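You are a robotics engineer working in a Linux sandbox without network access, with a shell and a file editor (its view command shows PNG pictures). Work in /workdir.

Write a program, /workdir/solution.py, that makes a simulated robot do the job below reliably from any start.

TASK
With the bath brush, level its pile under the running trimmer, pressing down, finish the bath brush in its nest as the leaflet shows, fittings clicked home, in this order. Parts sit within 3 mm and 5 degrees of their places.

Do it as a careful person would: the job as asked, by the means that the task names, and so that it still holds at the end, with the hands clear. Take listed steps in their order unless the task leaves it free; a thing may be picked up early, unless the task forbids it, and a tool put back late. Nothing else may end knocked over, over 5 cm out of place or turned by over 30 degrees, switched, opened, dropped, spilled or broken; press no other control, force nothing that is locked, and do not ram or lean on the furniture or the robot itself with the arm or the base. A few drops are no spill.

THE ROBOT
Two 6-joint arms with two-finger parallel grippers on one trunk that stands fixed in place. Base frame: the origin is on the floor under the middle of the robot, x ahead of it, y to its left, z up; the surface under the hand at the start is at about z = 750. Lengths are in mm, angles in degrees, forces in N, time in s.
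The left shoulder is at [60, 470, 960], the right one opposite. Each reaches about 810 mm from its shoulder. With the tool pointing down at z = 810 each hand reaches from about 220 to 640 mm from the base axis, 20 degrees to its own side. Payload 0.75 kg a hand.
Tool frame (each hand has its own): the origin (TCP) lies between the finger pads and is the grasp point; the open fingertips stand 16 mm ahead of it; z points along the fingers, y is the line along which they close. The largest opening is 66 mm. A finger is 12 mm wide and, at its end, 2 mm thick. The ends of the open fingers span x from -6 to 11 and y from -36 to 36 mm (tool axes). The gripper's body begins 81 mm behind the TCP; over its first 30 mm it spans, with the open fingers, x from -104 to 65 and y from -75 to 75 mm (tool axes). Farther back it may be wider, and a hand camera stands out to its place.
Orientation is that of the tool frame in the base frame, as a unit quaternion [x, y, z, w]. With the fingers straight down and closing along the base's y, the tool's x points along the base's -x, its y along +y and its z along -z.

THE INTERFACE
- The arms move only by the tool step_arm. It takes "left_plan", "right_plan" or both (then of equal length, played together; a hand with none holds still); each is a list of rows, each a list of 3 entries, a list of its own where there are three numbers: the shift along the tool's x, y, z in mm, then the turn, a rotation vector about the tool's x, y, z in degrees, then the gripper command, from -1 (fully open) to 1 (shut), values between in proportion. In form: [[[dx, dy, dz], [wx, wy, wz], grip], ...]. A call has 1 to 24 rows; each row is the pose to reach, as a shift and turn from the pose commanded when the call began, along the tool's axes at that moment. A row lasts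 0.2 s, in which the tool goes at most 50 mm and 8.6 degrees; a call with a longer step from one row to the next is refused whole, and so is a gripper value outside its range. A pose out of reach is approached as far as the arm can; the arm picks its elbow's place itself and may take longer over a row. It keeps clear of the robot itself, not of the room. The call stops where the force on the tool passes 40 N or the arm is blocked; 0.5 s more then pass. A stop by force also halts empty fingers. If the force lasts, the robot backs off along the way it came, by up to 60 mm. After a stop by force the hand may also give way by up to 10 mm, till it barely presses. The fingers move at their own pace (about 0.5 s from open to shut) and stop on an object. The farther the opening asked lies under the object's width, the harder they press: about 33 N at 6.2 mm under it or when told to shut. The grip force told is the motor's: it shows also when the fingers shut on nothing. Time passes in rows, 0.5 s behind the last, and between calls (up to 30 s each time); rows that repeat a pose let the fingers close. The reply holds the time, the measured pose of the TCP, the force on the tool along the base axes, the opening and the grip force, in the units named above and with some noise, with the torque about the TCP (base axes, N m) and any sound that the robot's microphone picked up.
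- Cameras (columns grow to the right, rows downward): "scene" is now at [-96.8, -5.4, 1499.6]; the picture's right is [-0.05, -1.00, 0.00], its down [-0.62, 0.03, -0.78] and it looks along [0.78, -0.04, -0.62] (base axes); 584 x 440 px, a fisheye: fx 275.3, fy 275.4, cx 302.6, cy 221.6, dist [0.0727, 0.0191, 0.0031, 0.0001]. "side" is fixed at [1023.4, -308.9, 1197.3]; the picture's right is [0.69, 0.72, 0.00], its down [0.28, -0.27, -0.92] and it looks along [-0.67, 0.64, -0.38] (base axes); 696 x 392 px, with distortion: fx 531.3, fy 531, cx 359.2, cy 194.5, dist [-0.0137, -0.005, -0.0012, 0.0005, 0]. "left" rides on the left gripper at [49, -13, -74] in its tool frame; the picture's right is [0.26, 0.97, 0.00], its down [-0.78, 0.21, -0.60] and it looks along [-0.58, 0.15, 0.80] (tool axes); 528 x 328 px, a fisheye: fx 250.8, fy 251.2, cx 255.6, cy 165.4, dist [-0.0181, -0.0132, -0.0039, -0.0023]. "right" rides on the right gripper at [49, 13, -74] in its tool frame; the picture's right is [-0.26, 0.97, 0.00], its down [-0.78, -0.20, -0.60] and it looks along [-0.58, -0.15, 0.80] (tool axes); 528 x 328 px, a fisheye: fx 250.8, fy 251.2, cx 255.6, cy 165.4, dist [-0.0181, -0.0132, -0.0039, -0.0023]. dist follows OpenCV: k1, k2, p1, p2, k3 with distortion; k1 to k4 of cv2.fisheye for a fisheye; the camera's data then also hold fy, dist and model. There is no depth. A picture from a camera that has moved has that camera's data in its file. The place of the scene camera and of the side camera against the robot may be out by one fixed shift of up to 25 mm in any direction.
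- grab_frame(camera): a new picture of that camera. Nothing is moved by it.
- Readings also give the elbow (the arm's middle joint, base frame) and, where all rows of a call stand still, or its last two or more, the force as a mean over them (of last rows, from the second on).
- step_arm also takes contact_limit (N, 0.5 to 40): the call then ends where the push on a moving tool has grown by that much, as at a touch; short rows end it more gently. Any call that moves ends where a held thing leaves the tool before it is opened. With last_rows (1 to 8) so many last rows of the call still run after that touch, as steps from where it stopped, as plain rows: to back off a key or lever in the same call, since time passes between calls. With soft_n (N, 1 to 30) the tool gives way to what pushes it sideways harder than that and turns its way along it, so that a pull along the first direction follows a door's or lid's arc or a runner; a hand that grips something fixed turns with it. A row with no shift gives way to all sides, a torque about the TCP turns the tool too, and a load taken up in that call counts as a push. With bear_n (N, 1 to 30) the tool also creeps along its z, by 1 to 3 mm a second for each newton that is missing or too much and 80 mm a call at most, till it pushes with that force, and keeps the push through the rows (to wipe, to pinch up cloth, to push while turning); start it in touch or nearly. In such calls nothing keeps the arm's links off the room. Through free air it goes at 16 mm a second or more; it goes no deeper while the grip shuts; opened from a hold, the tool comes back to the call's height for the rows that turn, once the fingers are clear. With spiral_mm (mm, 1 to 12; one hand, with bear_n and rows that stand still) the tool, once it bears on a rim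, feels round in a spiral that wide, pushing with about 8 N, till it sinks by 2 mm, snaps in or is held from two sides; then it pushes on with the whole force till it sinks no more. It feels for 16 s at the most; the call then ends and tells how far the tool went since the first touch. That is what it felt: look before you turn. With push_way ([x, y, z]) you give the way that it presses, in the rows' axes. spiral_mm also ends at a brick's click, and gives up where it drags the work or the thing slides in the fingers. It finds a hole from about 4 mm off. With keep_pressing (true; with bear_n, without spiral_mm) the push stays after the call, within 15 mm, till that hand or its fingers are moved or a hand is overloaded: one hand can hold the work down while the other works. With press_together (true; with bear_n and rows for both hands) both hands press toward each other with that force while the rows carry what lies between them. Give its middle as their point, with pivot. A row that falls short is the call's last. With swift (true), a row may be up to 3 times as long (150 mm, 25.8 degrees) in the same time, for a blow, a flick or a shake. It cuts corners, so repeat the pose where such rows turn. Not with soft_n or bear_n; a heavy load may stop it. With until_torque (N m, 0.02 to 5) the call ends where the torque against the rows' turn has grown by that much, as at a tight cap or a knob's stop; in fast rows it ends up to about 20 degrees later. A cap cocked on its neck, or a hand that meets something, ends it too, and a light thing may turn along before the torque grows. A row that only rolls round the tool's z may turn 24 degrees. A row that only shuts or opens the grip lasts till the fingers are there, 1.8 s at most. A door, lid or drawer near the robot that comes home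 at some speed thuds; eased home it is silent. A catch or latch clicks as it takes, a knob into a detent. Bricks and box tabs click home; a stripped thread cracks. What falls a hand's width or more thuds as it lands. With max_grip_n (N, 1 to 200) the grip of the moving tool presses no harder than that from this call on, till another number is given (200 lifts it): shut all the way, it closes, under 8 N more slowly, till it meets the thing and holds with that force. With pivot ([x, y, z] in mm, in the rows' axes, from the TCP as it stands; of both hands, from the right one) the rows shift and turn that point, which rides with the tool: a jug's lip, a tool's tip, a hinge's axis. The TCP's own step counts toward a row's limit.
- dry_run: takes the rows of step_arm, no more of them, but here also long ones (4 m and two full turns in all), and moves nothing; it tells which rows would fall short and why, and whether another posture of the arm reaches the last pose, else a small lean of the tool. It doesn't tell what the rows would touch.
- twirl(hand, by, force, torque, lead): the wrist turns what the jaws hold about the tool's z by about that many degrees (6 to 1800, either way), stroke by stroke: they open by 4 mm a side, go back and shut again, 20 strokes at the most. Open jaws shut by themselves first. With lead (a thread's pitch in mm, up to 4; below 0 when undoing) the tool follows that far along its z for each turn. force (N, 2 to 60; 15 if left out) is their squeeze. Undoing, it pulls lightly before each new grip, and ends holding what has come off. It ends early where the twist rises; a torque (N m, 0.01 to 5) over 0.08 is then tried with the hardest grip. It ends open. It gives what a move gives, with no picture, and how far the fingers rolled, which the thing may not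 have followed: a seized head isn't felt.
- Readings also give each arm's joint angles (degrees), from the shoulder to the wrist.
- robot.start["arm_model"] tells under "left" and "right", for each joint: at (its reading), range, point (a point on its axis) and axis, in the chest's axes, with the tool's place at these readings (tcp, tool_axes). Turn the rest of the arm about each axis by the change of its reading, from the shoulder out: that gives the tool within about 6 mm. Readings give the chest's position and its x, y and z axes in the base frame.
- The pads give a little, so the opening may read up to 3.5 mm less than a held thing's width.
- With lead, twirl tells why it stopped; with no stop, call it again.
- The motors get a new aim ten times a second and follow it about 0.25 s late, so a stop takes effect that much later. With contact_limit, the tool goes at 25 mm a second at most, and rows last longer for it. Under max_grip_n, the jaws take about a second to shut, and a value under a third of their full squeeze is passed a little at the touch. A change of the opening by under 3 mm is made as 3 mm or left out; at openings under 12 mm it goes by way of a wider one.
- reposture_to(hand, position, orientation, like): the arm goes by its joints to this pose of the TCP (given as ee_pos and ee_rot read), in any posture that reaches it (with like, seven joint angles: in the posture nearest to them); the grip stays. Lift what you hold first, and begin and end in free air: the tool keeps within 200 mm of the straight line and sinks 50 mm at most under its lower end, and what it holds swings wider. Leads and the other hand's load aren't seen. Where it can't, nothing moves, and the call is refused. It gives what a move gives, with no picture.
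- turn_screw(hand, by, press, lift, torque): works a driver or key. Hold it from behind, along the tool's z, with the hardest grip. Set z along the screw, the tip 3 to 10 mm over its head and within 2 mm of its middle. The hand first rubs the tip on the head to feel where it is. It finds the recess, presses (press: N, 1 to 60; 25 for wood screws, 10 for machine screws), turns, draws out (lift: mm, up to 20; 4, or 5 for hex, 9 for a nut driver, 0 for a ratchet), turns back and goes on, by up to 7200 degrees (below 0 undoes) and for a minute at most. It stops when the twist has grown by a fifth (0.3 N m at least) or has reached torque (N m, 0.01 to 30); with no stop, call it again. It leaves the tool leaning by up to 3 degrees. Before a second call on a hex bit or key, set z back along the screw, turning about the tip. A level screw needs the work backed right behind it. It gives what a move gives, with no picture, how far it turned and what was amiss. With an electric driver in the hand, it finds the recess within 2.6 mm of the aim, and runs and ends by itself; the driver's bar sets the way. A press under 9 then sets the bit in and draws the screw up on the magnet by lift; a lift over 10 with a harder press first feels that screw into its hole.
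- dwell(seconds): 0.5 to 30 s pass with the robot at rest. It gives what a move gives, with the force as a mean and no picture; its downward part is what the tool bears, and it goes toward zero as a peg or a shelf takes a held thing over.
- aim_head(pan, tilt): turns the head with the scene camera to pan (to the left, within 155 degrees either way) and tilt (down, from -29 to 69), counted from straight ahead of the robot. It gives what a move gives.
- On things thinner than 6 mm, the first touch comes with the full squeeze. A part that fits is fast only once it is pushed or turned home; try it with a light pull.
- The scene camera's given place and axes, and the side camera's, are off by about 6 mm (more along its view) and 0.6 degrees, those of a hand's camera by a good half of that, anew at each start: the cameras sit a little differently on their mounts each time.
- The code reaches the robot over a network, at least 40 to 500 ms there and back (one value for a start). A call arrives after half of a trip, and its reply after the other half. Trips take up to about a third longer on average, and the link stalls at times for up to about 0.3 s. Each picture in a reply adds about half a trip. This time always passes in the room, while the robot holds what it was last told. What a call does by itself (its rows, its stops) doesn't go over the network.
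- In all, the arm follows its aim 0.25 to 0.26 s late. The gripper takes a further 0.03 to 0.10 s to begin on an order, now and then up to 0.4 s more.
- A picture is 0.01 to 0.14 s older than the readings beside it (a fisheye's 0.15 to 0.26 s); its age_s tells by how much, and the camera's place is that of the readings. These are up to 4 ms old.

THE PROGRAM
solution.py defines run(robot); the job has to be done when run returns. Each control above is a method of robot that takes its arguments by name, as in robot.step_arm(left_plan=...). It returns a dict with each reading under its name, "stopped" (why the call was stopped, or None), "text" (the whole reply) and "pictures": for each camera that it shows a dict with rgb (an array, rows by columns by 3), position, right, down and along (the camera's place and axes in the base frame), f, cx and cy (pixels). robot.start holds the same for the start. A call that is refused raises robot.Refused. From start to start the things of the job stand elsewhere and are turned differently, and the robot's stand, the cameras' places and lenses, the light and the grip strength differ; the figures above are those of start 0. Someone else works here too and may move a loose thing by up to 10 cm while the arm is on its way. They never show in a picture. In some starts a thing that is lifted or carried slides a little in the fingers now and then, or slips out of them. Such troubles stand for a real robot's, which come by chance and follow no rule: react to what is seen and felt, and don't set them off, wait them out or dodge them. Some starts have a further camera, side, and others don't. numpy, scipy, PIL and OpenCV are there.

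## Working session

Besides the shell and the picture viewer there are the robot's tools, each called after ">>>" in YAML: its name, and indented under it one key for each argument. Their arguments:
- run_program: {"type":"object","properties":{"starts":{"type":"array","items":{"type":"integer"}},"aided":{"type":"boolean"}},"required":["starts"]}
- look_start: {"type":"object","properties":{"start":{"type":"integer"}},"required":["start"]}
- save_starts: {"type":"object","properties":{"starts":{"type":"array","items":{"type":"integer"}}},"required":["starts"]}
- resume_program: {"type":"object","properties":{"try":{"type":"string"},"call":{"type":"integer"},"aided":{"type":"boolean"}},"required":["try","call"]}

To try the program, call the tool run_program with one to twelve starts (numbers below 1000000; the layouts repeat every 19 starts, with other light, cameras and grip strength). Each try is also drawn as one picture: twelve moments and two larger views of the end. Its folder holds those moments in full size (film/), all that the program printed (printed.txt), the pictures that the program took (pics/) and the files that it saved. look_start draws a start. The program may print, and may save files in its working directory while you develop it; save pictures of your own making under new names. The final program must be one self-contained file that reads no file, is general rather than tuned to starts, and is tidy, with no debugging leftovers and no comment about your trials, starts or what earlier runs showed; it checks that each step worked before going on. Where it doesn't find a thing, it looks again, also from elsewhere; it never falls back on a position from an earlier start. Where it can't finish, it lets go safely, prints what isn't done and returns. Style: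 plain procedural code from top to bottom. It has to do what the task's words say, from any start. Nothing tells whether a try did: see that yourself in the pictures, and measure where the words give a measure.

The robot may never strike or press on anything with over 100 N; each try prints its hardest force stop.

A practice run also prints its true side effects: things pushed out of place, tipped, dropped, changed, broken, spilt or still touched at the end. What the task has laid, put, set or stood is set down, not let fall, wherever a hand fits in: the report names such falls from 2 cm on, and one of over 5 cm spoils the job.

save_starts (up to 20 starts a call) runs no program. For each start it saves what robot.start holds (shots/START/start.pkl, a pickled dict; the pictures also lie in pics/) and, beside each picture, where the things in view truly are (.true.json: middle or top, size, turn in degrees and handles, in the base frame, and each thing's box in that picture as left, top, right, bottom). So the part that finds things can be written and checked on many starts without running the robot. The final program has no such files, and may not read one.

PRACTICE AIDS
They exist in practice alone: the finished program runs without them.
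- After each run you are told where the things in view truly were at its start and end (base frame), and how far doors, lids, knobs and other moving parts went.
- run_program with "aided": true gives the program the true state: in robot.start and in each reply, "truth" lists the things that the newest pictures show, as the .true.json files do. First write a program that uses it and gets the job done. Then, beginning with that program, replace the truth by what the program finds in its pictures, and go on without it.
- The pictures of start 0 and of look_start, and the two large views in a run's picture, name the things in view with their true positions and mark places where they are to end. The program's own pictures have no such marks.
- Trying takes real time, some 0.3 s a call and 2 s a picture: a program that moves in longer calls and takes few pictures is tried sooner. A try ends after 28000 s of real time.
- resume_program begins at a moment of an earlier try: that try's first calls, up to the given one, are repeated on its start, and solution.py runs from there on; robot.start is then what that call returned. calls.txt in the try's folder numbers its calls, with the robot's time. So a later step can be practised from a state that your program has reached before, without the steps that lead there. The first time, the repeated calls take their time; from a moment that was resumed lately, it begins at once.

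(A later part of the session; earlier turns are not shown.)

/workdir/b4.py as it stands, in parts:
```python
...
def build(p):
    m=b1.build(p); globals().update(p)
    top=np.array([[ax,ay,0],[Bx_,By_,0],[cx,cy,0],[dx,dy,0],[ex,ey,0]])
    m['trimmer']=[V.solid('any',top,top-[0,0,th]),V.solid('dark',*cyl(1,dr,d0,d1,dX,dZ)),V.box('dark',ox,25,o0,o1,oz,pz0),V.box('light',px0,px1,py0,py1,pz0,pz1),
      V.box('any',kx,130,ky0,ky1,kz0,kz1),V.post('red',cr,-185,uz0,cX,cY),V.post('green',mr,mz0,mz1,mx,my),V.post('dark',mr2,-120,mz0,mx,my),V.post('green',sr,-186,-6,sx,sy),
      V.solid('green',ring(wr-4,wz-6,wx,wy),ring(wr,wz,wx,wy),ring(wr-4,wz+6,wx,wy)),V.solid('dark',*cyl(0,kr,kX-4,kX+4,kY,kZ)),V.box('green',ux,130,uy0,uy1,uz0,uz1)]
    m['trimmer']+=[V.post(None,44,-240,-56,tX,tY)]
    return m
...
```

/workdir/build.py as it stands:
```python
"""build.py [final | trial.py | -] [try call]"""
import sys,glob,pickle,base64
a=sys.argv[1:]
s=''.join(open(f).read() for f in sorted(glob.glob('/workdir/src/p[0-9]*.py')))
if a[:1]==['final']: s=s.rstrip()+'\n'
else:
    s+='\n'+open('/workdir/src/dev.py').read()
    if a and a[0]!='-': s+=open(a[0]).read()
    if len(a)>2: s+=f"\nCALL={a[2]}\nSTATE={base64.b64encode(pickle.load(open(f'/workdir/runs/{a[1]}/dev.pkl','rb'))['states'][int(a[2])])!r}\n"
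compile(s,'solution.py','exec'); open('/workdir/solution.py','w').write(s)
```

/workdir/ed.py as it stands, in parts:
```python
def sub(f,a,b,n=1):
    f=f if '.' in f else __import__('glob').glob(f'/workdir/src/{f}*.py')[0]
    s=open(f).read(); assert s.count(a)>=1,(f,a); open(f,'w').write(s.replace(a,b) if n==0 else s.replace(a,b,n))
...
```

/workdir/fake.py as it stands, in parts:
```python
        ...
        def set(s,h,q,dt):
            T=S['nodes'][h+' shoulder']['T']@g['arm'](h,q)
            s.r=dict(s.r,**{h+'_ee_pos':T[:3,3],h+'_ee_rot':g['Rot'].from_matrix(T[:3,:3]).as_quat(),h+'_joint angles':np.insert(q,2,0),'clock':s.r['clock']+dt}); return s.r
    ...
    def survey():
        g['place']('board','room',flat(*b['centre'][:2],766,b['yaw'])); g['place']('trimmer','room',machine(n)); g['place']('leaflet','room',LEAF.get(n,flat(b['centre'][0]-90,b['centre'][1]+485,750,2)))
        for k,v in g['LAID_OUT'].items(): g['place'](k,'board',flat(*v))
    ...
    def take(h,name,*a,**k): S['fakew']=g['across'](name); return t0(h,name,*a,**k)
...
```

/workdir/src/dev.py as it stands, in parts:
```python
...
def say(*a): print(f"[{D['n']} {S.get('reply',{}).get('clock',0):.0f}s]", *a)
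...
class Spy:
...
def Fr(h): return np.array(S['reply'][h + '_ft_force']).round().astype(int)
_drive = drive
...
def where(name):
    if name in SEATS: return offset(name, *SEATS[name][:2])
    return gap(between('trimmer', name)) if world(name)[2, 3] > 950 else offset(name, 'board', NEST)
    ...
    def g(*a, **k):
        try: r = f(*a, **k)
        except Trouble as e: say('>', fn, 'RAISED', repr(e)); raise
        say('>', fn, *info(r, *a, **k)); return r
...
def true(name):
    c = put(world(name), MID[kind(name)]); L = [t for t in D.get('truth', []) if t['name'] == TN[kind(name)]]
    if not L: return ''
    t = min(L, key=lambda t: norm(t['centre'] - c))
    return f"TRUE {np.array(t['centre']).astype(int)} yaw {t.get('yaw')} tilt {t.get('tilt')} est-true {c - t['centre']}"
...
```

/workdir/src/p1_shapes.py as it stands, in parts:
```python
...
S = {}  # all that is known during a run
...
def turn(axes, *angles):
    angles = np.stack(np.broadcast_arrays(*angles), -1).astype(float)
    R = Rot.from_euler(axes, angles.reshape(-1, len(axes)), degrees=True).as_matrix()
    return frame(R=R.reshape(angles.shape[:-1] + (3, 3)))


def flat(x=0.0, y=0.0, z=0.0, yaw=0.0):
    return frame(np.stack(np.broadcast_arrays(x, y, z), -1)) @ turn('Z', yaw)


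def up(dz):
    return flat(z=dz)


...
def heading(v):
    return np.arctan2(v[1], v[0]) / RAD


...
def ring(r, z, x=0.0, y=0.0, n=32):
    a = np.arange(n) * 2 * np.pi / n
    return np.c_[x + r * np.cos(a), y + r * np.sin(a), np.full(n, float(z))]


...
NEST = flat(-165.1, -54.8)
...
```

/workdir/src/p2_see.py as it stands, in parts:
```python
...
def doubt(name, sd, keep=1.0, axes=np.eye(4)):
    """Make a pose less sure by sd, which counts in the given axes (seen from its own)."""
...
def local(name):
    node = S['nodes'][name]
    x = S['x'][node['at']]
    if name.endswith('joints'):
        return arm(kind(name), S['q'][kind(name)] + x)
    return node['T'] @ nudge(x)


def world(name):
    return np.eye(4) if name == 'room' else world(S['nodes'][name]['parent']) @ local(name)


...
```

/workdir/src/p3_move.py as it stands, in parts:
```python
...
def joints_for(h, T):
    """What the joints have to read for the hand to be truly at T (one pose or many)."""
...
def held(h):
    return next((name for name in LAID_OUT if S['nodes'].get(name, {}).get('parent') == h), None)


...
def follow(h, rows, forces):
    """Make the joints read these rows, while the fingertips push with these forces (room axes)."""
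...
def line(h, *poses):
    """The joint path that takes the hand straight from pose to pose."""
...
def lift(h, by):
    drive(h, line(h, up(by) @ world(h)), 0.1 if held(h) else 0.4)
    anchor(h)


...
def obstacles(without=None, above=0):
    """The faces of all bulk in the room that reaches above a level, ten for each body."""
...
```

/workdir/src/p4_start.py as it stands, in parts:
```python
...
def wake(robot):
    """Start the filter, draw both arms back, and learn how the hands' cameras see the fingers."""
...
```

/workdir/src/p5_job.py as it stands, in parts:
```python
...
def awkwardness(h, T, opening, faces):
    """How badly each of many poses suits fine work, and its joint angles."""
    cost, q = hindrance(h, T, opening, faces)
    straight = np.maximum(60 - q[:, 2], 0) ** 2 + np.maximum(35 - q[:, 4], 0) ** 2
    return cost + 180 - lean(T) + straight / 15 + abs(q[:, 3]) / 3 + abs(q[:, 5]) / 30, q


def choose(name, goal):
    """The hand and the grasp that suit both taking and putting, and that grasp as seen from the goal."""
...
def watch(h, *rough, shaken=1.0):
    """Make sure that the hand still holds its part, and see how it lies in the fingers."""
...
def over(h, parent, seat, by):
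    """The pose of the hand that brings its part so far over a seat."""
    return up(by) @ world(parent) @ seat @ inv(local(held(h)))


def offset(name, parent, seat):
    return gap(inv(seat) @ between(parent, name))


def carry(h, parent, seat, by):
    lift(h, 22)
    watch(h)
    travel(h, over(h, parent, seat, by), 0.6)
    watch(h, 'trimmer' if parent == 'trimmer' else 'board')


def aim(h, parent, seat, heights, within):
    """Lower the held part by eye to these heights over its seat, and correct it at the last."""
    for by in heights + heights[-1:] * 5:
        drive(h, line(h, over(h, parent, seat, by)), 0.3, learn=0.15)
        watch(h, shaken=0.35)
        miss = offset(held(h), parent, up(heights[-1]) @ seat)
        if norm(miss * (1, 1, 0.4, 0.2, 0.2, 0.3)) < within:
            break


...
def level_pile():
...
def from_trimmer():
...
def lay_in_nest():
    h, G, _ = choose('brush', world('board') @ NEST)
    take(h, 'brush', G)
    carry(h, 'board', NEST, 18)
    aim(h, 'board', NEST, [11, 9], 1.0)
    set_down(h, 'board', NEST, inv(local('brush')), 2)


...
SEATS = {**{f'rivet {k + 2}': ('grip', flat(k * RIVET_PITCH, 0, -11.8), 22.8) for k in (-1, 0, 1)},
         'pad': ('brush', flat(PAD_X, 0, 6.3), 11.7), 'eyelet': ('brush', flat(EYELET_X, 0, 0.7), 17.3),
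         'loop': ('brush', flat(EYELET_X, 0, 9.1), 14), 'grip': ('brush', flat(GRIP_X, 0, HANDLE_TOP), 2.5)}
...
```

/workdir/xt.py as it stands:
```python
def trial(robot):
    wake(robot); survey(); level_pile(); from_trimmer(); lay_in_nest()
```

```bash
cd /workdir; cat fake.py fakeall.sh; cat lab.py zoom.py pr.sh
```

```text
"""kinematic stand-in: checks the program for crashes and planning failures, with no vision"""
import pickle,sys,time,json,os
import numpy as np
from b4 import machine
import bundle
src=open('solution.py').read(); os.makedirs('/tmp/fake',exist_ok=True)
LEAF=pickle.load(open('keep/leaf.pkl','rb')) if os.path.exists('keep/leaf.pkl') else {}
for n in map(int,sys.argv[2:]):
    g={}; exec(compile(src,'solution.py','exec'),g); S=g['S']; flat=g['flat']; inv=np.linalg.inv
    class R:
        Refused=RuntimeError
        def __init__(s):
            s.start=pickle.load(open(f'/workdir/shots/{n}/start.pkl','rb')); s.r=dict(s.start,text='')
        def set(s,h,q,dt):
            T=S['nodes'][h+' shoulder']['T']@g['arm'](h,q)
            s.r=dict(s.r,**{h+'_ee_pos':T[:3,3],h+'_ee_rot':g['Rot'].from_matrix(T[:3,:3]).as_quat(),h+'_joint angles':np.insert(q,2,0),'clock':s.r['clock']+dt}); return s.r
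        def reposture_to(s,hand,position,orientation,like): return s.set(hand,S['q'][hand],1.5)
        def step_arm(s,**kw):
            h='left' if 'left_plan' in kw else 'right'; rows=kw[h+'_plan']; P=[np.eye(4)]+[g['nudge'](np.r_[r[0],r[1]]) for r in rows]; json.dumps(kw)
            for a,b in zip(P,P[1:]):
                d=g['gap'](np.linalg.inv(a)@b); assert np.linalg.norm(d[:3])<=50 and np.linalg.norm(d[3:])<=8.6,d
            s.r[h+'_width']=max(33*(1-rows[-1][2]),S.get('fakew',0)); s.r['text']='heard: snap' if len(rows)==3 and rows[0]!=rows[1]==rows[2] and sys._getframe(3).f_code.co_name=='press' else ''
            return s.set(h,S['q'][h],.2*len(rows)+.8+6*('bear_n' in kw))
        def dwell(s,**k): return s.r
        def aim_head(s,**k): return s.r
    b=bundle.truth(n)['work board']
    def survey():
        g['place']('board','room',flat(*b['centre'][:2],766,b['yaw'])); g['place']('trimmer','room',machine(n)); g['place']('leaflet','room',LEAF.get(n,flat(b['centre'][0]-90,b['centre'][1]+485,750,2)))
        for k,v in g['LAID_OUT'].items(): g['place'](k,'board',flat(*v))
    g['survey']=survey; g['look']=lambda h,*a,**k: dict.fromkeys(S['shown'],.9); g['see_fingers']=lambda *a: True
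    d0=g['_drive']; worst=[]
    def dr(h,path,*a,**k):
        name=g['held'](h); P=np.atleast_2d(path)
        if 'board' in S['nodes']:
            balls=g['hand_balls'](h,g['width'](h)); balls=balls[balls[:,2]<-45]
            c=g['clearance'](h,P,balls,g['obstacles']()).min()
            if c<12: worst.append((g['D']['n'],int(c)))
        r=d0(h,path,*a,**k); g['note'](robot.set(h,P[-1],0)); return r
    g['_drive']=dr
    t0=g['take']
    def take(h,name,*a,**k): S['fakew']=g['across'](name); return t0(h,name,*a,**k)
    g['take']=take
    if os.path.exists('fake_extra.py'): exec(open('fake_extra.py').read())
    keys=sys.argv[1].split(',')
    def pr(*a,**k):
        t=' '.join(map(str,a))
        if t.strip() and (keys==['v'] or any(x in t for x in keys+['Trace','RAISED','Not done'])): print(t)
    robot=R(); os.chdir('/tmp/fake'); t=time.time(); print('== layout',n); g['print']=pr; g['run'](robot); print('cpu',round(time.time()-t,1),'clock',round(robot.r['clock']),'least room',worst); os.chdir('/workdir')
export OPENBLAS_NUM_THREADS=1; python build.py - && (python fake.py $1 0 1 2 3 4 5 6 7 8 9 >/tmp/f1 2>&1 & python fake.py $1 10 11 12 13 14 15 16 17 18 >/tmp/f2 2>&1; wait); cat /tmp/f1 /tmp/f2
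import pickle,zlib,glob,sys,time,os
exec(''.join(open(f).read() for f in sorted(glob.glob('/workdir/src/p[0-9]*.py'))))
np.set_printoptions(precision=2,suppress=True,linewidth=220)
def load(t): return pickle.load(open(f'/workdir/runs/{t}/dev.pkl','rb'))
def state(d,n): S.clear(); S.update(pickle.loads(zlib.decompress(d['states'][n])))
import re
from PIL import Image
def getpic(d,n):
    h=[e[2]['camera'] for e in d['log'] if e[0]==n and e[1]=='grab_frame'][0]
    p=dict(d['pics'][n],camera=h+' camera'); p['dist']=[float(k) for k in p['dist']]; p['smooth']=cv2.GaussianBlur(np.float32(p['rgb']),(0,0),.7); return h,p
def crop(p,h,W=64,H=84,k=2.5,ov=None,tag='',at=(0,0,8),img=None):
    c=project(p,put(inv(local(h+' camera')),at)); w,hh=int(W*k),int(H*k)
    M=np.array([[k,0,w/2-k*c[0]],[0,k,hh/2-k*c[1]]])
    im=cv2.warpAffine(np.array(p['rgb'] if img is None else img),M,(w,hh),flags=cv2.INTER_CUBIC); im=(255*(im/255.)**0.8).astype(np.uint8)
    if ov:
        for uv in outline(p,ov)['uv'][::2]: cv2.circle(im,tuple(np.round((uv*k+M[:,2])*8).astype(int)),3,(0,255,0),-1,cv2.LINE_AA,3)
    cv2.putText(im,tag,(3,12),0,.4,(255,255,255),1); return im
def sheet(ims,n):
    while len(ims)%n: ims.append(ims[0]*0)
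    Image.fromarray(np.vstack([np.hstack(ims[i:i+n]) for i in range(0,len(ims),n)])).save('/tmp/m.jpg',quality=90)
def lines(t,pat): return [(int(l[1:].split()[0]),l) for l in open(f'/workdir/runs/{t}/printed.txt') if re.search(pat,l)]
def runs(p): return [os.path.basename(os.path.dirname(f)) for f in sorted(glob.glob(f'/workdir/runs/{p}*/dev.pkl'))]
"""zoom.py [o] run calls... : zoom round the fingertips (o: with the state's outline after the look)"""
exec(open('lab.py').read())
from PIL import Image
ims=[]; ov=False; W=120
for a in sys.argv[1:]:
    if a=='o': ov=not ov; continue
    if a[0]=='w': W=int(a[1:]); continue
    if '_' in a: d=load(a); continue
    n=max(k for k in d["pics"] if k<=int(a)); state(d,n if n in d['states'] else n-1); p=dict(d['pics'][n]); p['dist']=[float(k) for k in p['dist']]
    h=[e[2]['camera'] for e in d['log'] if e[0]==n and e[1]=='grab_frame'][0]; p['camera']=h+' camera'
    c=project(p,put(inv(local(h+' camera')),(0,0,14))); k=480/W
    M=np.array([[k,0,240-k*c[0]],[0,k,200-k*c[1]]])
    im=cv2.warpAffine(np.array(p['rgb']),M,(480,400),flags=cv2.INTER_CUBIC); im=(255*(im/255.)**0.8).astype(np.uint8)
    if ov:
        for uv in outline(p,S['shown'])['uv']: cv2.circle(im,tuple(np.round((uv*k+M[:,2])*8).astype(int)),8,(0,255,0),-1,cv2.LINE_AA,3)
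    cv2.putText(im,str(n),(5,20),0,.7,(255,255,0),2); ims.append(im)
while len(ims)%3: ims.append(ims[0]*0)
Image.fromarray(np.vstack([np.hstack(ims[i:i+3]) for i in range(0,len(ims),3)])).save('/tmp/m.jpg',quality=90)
# pr.sh run from to [grep]
awk -v a=$2 -v b=$3 '{n=substr($1,2)+0} n>=a&&n<=b' runs/$1/printed.txt | grep -E "${4:-.}" | sed -E 's/ +/ /g; s/\[ /[/g; s/ \]/]/g' | cut -c1-${5:-170}
```

```bash
cd /workdir; ls runs | tail -30; ls runs/042*/ | head -30; ls start0/pics; nproc
```

```text
029_start2
030_start2
031_start2
032_start2
033_start2
034_start2
035_start2
036_start2
037_start9
038_start2
038_start9
039_start200
039_start201
039_start202
039_start203
039_start204
039_start205
039_start207
039_start208
039_start209
040_start209
041_start203
041_start208
041_start209
042_start201
042_start202
042_start203
042_start204
042_start208
042_start209
runs/042_start201/:
calls.txt
dev.pkl
film
film.png
fit022.jpg
fit023.jpg
fit024.jpg
fit026.jpg
fit028.jpg
fit031.jpg
fit033.jpg
fit035.jpg
fit037.jpg
fit039.jpg
fit041.jpg
fit044.jpg
fit047.jpg
fit049.jpg
fit052.jpg
fit054.jpg
fit056.jpg
fit058.jpg
fit061.jpg
fit063.jpg
fit065.jpg
fit068.jpg
fit070.jpg
fit072.jpg
fit075.jpg
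000_left.json
000_left.png
000_right.json
000_right.png
000_scene.json
000_scene.png
000_side.json
000_side.png
2
```

View /workdir/start0/pics/000_scene.png

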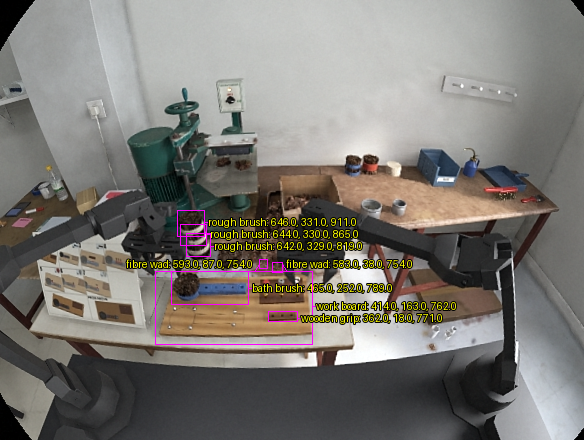

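```bash
cd /workdir; cat > fake_extra.py <<'EOF'
def dr2(h,path,*a,**k):
    P=np.atleast_2d(path)
    if 'board' in S['nodes']:
        balls=g['hand_balls'](h,g['width'](h)); balls=balls[balls[:,2]<-20]
        T=g['hand_at'](h,P); best=(99,)
        for nm in ['room']+S['shown']:
            if nm in('brush',) or any(g['rides_on'](nm,hh) for hh in g['HANDS']): continue
            for i,part in enumerate(g['BULK'][g['kind'](nm)]):
                pl=part['planes']@inv(g['world'](nm))
                X=T@np.c_[balls[:,:3],np.ones(len(balls))].T
                d=(pl@X).max(1)-balls[:,3]
                j=np.unravel_index(d.argmin(),d.shape)
                if d.min()<10 and (nm=='trimmer' or d.min()<3):
                    key=(nm,i,tuple(balls[j[1]].astype(int))); seen[key]=min(seen.get(key,(99,)),(int(d.min()),g['D']['n']))
    r=d0(h,path,*a,**k); g['note'](robot.set(h,P[-1],0)); return r
seen={}; worst=seen
g['_drive']=dr2
EOF
cat > fakeall.sh <<'EOF'
export OPENBLAS_NUM_THREADS=1; python build.py ${2:--} && (python fake.py $1 0 1 2 3 4 5 6 7 8 9 >/tmp/f1 2>&1 & python fake.py $1 10 11 12 13 14 15 16 17 18 >/tmp/f2 2>&1; wait); cat /tmp/f1 /tmp/f2 | sed -E 's/np.int64//g; s/[()]//g; s/ +/ /g'
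EOF
bash fakeall.sh plan_stroke xt.py
```

```text
== layout 0
[25 59s] > plan_stroke 183.0 76 [ 50. 40. -2. -12. -12. -4. 10. 24.] 164.0
cpu 3.8 clock 176 least room {'trimmer', 0, 8, -32, -56, 12: 5, 35, 'trimmer', 0, 11, -32, -70, 13: 5, 36, 'trimmer', 3, -15, 30, -56, 11: 5, 38}
== layout 1
[26 64s] > plan_stroke 189.0 80 [ 50. 40. -2. -12. -12. -4. 10. 24.] 156.0
cpu 4.4 clock 187 least room {'trimmer', 0, 5, -24, -25, 6: 5, 36, 'trimmer', 0, 6, -28, -39, 8: 4, 37, 'trimmer', 3, -17, 32, -70, 13: 3, 39, 'trimmer', 0, 8, -32, -56, 12: 3, 39, 'trimmer', 2, -8, 23, -25, 6: 9, 39}
== layout 2
[25 60s] > plan_stroke 189.0 80 [ 50. 40. -2. -12. -12. -3.2 17.3 40. ] 155.0
cpu 3.8 clock 170 least room {'trimmer', 0, 5, -24, -25, 6: 5, 38, 'trimmer', 0, 6, -28, -39, 8: 4, 35, 'trimmer', 3, -17, 32, -70, 13: 3, 36, 'trimmer', 2, -8, 23, -25, 6: 8, 37}
== layout 3
[25 59s] > plan_stroke 189.0 80 [ 50. 40. -2. -12. -12. -4. 10. 24.] 157.0
cpu 3.3 clock 173 least room {'trimmer', 0, 5, -24, -25, 6: 5, 35, 'trimmer', 0, 6, -28, -39, 8: 4, 36, 'trimmer', 0, 8, -32, -56, 12: 1, 38, 'trimmer', 3, -15, 30, -56, 11: 9, 37, 'trimmer', 3, -17, 32, -70, 13: 3, 38}
== layout 4
[26 61s] > plan_stroke 189.0 80 [ 50. 40. -2. -12. -12. -4. 10. 24.] 157.0
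cpu 3.5 clock 177 least room {'trimmer', 0, 5, -24, -25, 6: 5, 36, 'trimmer', 0, 6, -28, -39, 8: 4, 37, 'trimmer', 0, 8, -32, -56, 12: 1, 39, 'trimmer', 3, -15, 30, -56, 11: 9, 38, 'trimmer', 3, -17, 32, -70, 13: 3, 39}
== layout 5
[27 70s] > plan_stroke 189.0 84 [ 50. 40. -2. -12. -12. -3.2 17.3 40. ] 153.0
cpu 3.7 clock 192 least room {'leaflet', 0, -4, 30, -110, 23: 0, 20, 'trimmer', 0, 5, -24, -25, 6: 3, 37, 'trimmer', 3, -17, 32, -70, 13: 8, 38, 'trimmer', 3, -4, 58, -110, 23: 7, 39}
== layout 6
[25 60s] > plan_stroke 189.0 80 [ 50. 40. -2. -12. -12. -3.6 13.7 32. ] 158.0
cpu 3.5 clock 171 least room {'leaflet', 0, -6, 0, -143, 30: 0, 19, 'trimmer', 0, 5, -24, -25, 6: 5, 34, 'trimmer', 0, 8, -32, -56, 12: 2, 36, 'trimmer', 3, -15, 30, -56, 11: 9, 36, 'trimmer', 3, -17, 32, -70, 13: 3, 37}
== layout 7
[26 62s] > plan_stroke 189.0 80 [ 50. 40. -2. -12. -12. -3.2 17.3 40. ] 156.0
cpu 3.7 clock 181 least room {'trimmer', 0, 5, -24, -25, 6: 5, 36, 'trimmer', 0, 6, -28, -39, 8: 4, 37, 'trimmer', 3, -17, 32, -70, 13: 3, 39}
== layout 8
[26 61s] > plan_stroke 183.0 80 [ 50. 40. -2. -12. -12. -4. 10. 24.] 157.0
cpu 3.7 clock 177 least room {'trimmer', 0, 5, -24, -25, 6: 5, 36, 'trimmer', 0, 8, -32, -56, 12: 1, 37, 'trimmer', 3, -17, 32, -70, 13: 3, 39, 'trimmer', 2, -8, 23, -25, 6: 6, 39}
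== layout 9
[25 58s] > plan_stroke 189.0 84 [ 50. 40. -2. -12. -12. -3.2 17.3 40. ] 160.0
cpu 3.6 clock 171 least room {'trimmer', 0, 5, -24, -25, 6: 3, 35, 'trimmer', 0, 6, -28, -39, 8: 2, 36, 'trimmer', 3, -17, 32, -70, 13: 7, 38}
== layout 10
[27 64s] > plan_stroke 189.0 80 [ 50. 40. -2. -12. -12. -3.2 17.3 40. ] 156.0
cpu 3.7 clock 180 least room {'leaflet', 0, -6, 0, -143, 30: 0, 21, 'leaflet', 0, -6, 0, -178, 30: 2, 22, 'trimmer', 0, 5, -24, -25, 6: 5, 36, 'trimmer', 0, 6, -28, -39, 8: 4, 37, 'trimmer', 3, -17, 32, -70, 13: 3, 39}
== layout 11
[25 59s] > plan_stroke 189.0 76 [ 50. 40. -2. -12. -12. -4. 10. 24.] 161.0
cpu 3.5 clock 176 least room {'trimmer', 0, 5, -24, -25, 6: 7, 35, 'trimmer', 0, 8, -32, -56, 12: 5, 36, 'trimmer', 0, 11, -32, -70, 13: 5, 37, 'trimmer', 3, -15, 30, -56, 11: 5, 38}
== layout 12
[25 59s] > plan_stroke 183.0 72 [ 50. 40. -2. -12. -12. -4. 10. 24.] 157.0
cpu 3.6 clock 174 least room {'leaflet', 0, -6, 0, -178, 30: 0, 26, 'trimmer', 0, 5, -24, -25, 6: 8, 35, 'trimmer', 0, 5, 24, -25, 6: 8, 37, 'trimmer', 3, -15, 30, -56, 11: 2, 37, 'trimmer', 2, -8, 23, -25, 6: 4, 38, 'trimmer', 3, -17, 32, -70, 13: -5, 38}
== layout 13
[25 58s] > plan_stroke 189.0 84 [ 50. 40. -2. -12. -12. -3.2 17.3 40. ] 160.0
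cpu 3.8 clock 170 least room {'trimmer', 0, 5, -24, -25, 6: 3, 35, 'trimmer', 0, 6, -28, -39, 8: 2, 36, 'trimmer', 3, -17, 32, -70, 13: 7, 38}
== layout 14
[25 61s] > plan_stroke 171.0 80 [ 50. 40. -2. -12. -12. -3.2 17.3 40. ] 155.0
cpu 3.6 clock 172 least room {'leaflet', 0, -6, 0, -143, 30: 1, 20, 'leaflet', 0, -6, 0, -178, 30: -5, 25, 'trimmer', 0, 6, -28, -39, 8: 4, 34, 'trimmer', 0, 8, -32, -56, 12: 1, 35, 'trimmer', 3, -17, 32, -70, 13: 4, 35, 'trimmer', 2, -8, 23, -25, 6: -2, 37, 'trimmer', 3, -19, 66, -104, 11: -2, 36, 'trimmer', 3, -4, 58, -110, 23: -1, 38}
== layout 15
[26 58s] > plan_stroke 189.0 84 [ 50. 40. -2. -12. -12. -3.2 17.3 40. ] 160.0
cpu 3.4 clock 161 least room {'trimmer', 0, 5, -24, -25, 6: 3, 35, 'trimmer', 0, 6, -28, -39, 8: 2, 36, 'trimmer', 3, -17, 32, -70, 13: 7, 38}
== layout 16
[25 58s] > plan_stroke 189.0 84 [ 50. 40. -2. -12. -12. -3.6 13.7 32. ] 157.0
cpu 3.5 clock 174 least room {'trimmer', 0, 5, -24, -25, 6: 3, 35, 'trimmer', 0, 6, -28, -39, 8: 2, 36, 'trimmer', 3, -17, 32, -70, 13: 7, 38}
== layout 17
[26 61s] > plan_stroke 189.0 84 [ 50. 40. -2. -12. -12. -3.2 17.3 40. ] 152.0
cpu 3.4 clock 181 least room {'trimmer', 0, 5, -24, -25, 6: 3, 36, 'trimmer', 3, -4, 58, -110, 23: 6, 37, 'trimmer', 2, -8, 23, -25, 6: 3, 38, 'trimmer', 3, -4, 30, -110, 23: 6, 39}
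== layout 18
[25 58s] > plan_stroke 189.0 80 [ 50. 40. -2. -12. -12. -4. 10. 24.] 161.0
cpu 3.8 clock 174 least room {'trimmer', 0, 6, -28, -39, 8: 4, 35, 'trimmer', 0, 8, -32, -56, 12: 1, 36, 'trimmer', 3, -17, 32, -70, 13: 8, 38}
```

```bash
cd /workdir; cat ed.py; cat > x12.py <<'EOF'
def peck(h, cant, way, tw, side):
    name = held(h); parent, seat, depth = SEATS[name]
    head = heading(over(h, parent, seat, 0)[:, 0])
    def P(s, z, a, t, way):
        mouth = world(parent) @ seat @ up(depth); A = flat(*mouth[:3, 3], head + way)
        return A @ flat(s, 0, z) @ turn('Y', a) @ inv(A) @ mouth @ turn('Z', t) @ inv(local(name))
    cost = lambda w: awkwardness(h, P(0, 3, cant, 0, w)[None], 18, obstacles())[0][0]
    if way == 90 and cost(-90) < cost(90): way = -90
    if cost(way) > 90: say('SKIP', cant, way, cost(way)); return
    s = -1.0 * (cant > 0)
    _drive(h, line(h, P(s, 7, cant, 0, way)), 0.3, learn=0.15); watch(h, shaken=0.5)
    u = flat(yaw=head + way)[:3, 0]; dn = np.array([0, 0, -1.])
    st = [(s, 5, cant, 0, 0), (s, 3, cant, 0, 0), (s, 1.5, cant, 0, 0), (s, .3, cant, 0, 0), (s, 0, cant, 0, 1)]
    st += [(0, 0, cant, side / 2, 2)] + [(0, 0, cant, side, 2)] * 3 + [(0, -1.5 * t, cant * (1 - t), side, 2.5) for t in np.linspace(.1, 1, 10)] + [(0, -2, 0, side / 2, 3), (0, -3, 0, 0, 3), (0, -3, 0, 0, 3)]
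    tws = [0] * 5 + [tw * x for x in (1, 0, -1, 0) * 4] + [0]
    rows = list(joints_for(h, np.array([P(*a[:3], t, way) for a, t in zip(st, tws)]))); F = [a[3] * u + a[4] * dn for a in st]
    if not cant: F[5:21] = [*ring(side / 2, -2.5, n=8), *ring(side, -2.5, n=8)]
    follow(h, rows, F); o1 = offset(name, parent, seat); f1 = Fr(h)[2]; watch(h); o2 = offset(name, parent, seat); t2 = true(name).split('est')[0][5:]
    def twist(z):
        z0 = offset(name, parent, seat)[2]
        T = np.array([up(z0 + (z - z0) * k) @ world(parent) @ seat @ turn('Z', t) @ inv(local(name)) for k, t in zip((0, .15, .3, .5, .7, .9, 1, 1), (10, 0, -10, 0) * 2)])
        follow(h, list(joints_for(h, T)), [(0, 0, 0)] * 8)
    o3, t3 = o2, ''
    if depth - o2[2] > 2:
        twist(5); watch(h); o3 = offset(name, parent, seat); t3 = true(name).split('est')[0][5:]
    say('PECK', (cant, way, tw, side), round(depth - o1[2], 1), f1, (o2 - (0, 0, depth, 0, 0, 0))[:5], t2, '|', round(depth - o3[2], 1), o3[3:5], t3, where('brush')[[0, 1, 5]])
    if depth - o3[2] > 2: twist(depth + 3); lift(h, 8)
    else: lift(h, 11)
    watch(h)
def trial(robot):
    wake(robot); survey(); level_pile(); from_trimmer(); lay_in_nest()
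    name = 'eyelet'
    parent, seat, depth = SEATS[name]
    h, G, as_held = choose(name, world(parent) @ seat); take(h, name, G, as_held); carry(h, parent, seat, depth + 14)
    for k in range(3):
        for v in ((20, 90, 0, 1.5), (20, 90, 15, 1), (20, 0, 15, .7), (20, 180, 15, .7), (0, 0, 15, 1.2)):
            doubt('brush', (0.7, 0.7, 0.1, 0.1, 0.1, 0.4)); peck(h, *v)
EOF
python - <<'EOF'
from ed import *
sub('p5',"for by in heights + heights[-1:] * 5:","for by in heights + heights[-1:]:")
sub('p5',"aim(h, 'board', NEST, [11, 9], 1.0)","aim(h, 'board', NEST, [10], 1.5)")
EOF
rm fake_extra.py; python build.py x12.py; python fake.py PECK,SKIP 5 | cut -c1-150 | head
```

```text
def sub(f,a,b,n=1):
    f=f if '.' in f else __import__('glob').glob(f'/workdir/src/{f}*.py')[0]
    s=open(f).read(); assert s.count(a)>=1,(f,a); open(f,'w').write(s.replace(a,b) if n==0 else s.replace(a,b,n))
def span(f,a,b,new):
    """replace from a up to (not including) b"""
    f=f if '.' in f else __import__('glob').glob(f'/workdir/src/{f}*.py')[0]
    s=open(f).read(); i=s.index(a); j=s.index(b,i+1) if b else len(s); open(f,'w').write(s[:i]+new+s[j:])
== layout 5
[82 214s] PECK (20, 90, 0, 1.5) -7.0 0 [ -0.5  -0.9   7.  -17.3  10. ]  | -7.0 [-17.3  10. ]  [ 0.  0. -0.]
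[86 228s] PECK (20, 90, 15, 1) -7.0 0 [ -0.5  -0.9   7.  -17.3  10. ]  | -7.0 [-17.3  10. ]  [ 0.  0. -0.]
[90 244s] PECK (20, 0, 15, 0.7) -6.9 0 [-0.7  0.5  6.9 10.1 17.2]  | -6.9 [10.1 17.2]  [ 0.  0. -0.]
[95 263s] PECK (20, 180, 15, 0.7) -7.0 0 [  0.9  -0.5   7.  -10.  -17.3]  | -7.0 [-10.  -17.3]  [ 0.  0. -0.]
[99 278s] PECK (0, 0, 15, 1.2) -7.0 0 [ 0.  0.  7.  0. -0.]  | -7.0 [ 0. -0.]  [ 0.  0. -0.]
[102 289s] PECK (20, 90, 0, 1.5) -7.0 0 [ -0.5  -0.9   7.  -17.3  10. ]  | -7.0 [-17.3  10. ]  [ 0.  0. -0.]
[106 303s] PECK (20, 90, 15, 1) -7.0 0 [ -0.5  -0.9   7.  -17.3  10. ]  | -7.0 [-17.3  10. ]  [ 0.  0. -0.]
[110 319s] PECK (20, 0, 15, 0.7) -6.9 0 [-0.7  0.5  6.9 10.1 17.2]  | -6.9 [10.1 17.2]  [ 0.  0. -0.]
[115 338s] PECK (20, 180, 15, 0.7) -7.0 0 [  0.9  -0.5   7.  -10.  -17.3]  | -7.0 [-10.  -17.3]  [ 0.  0. -0.]
```

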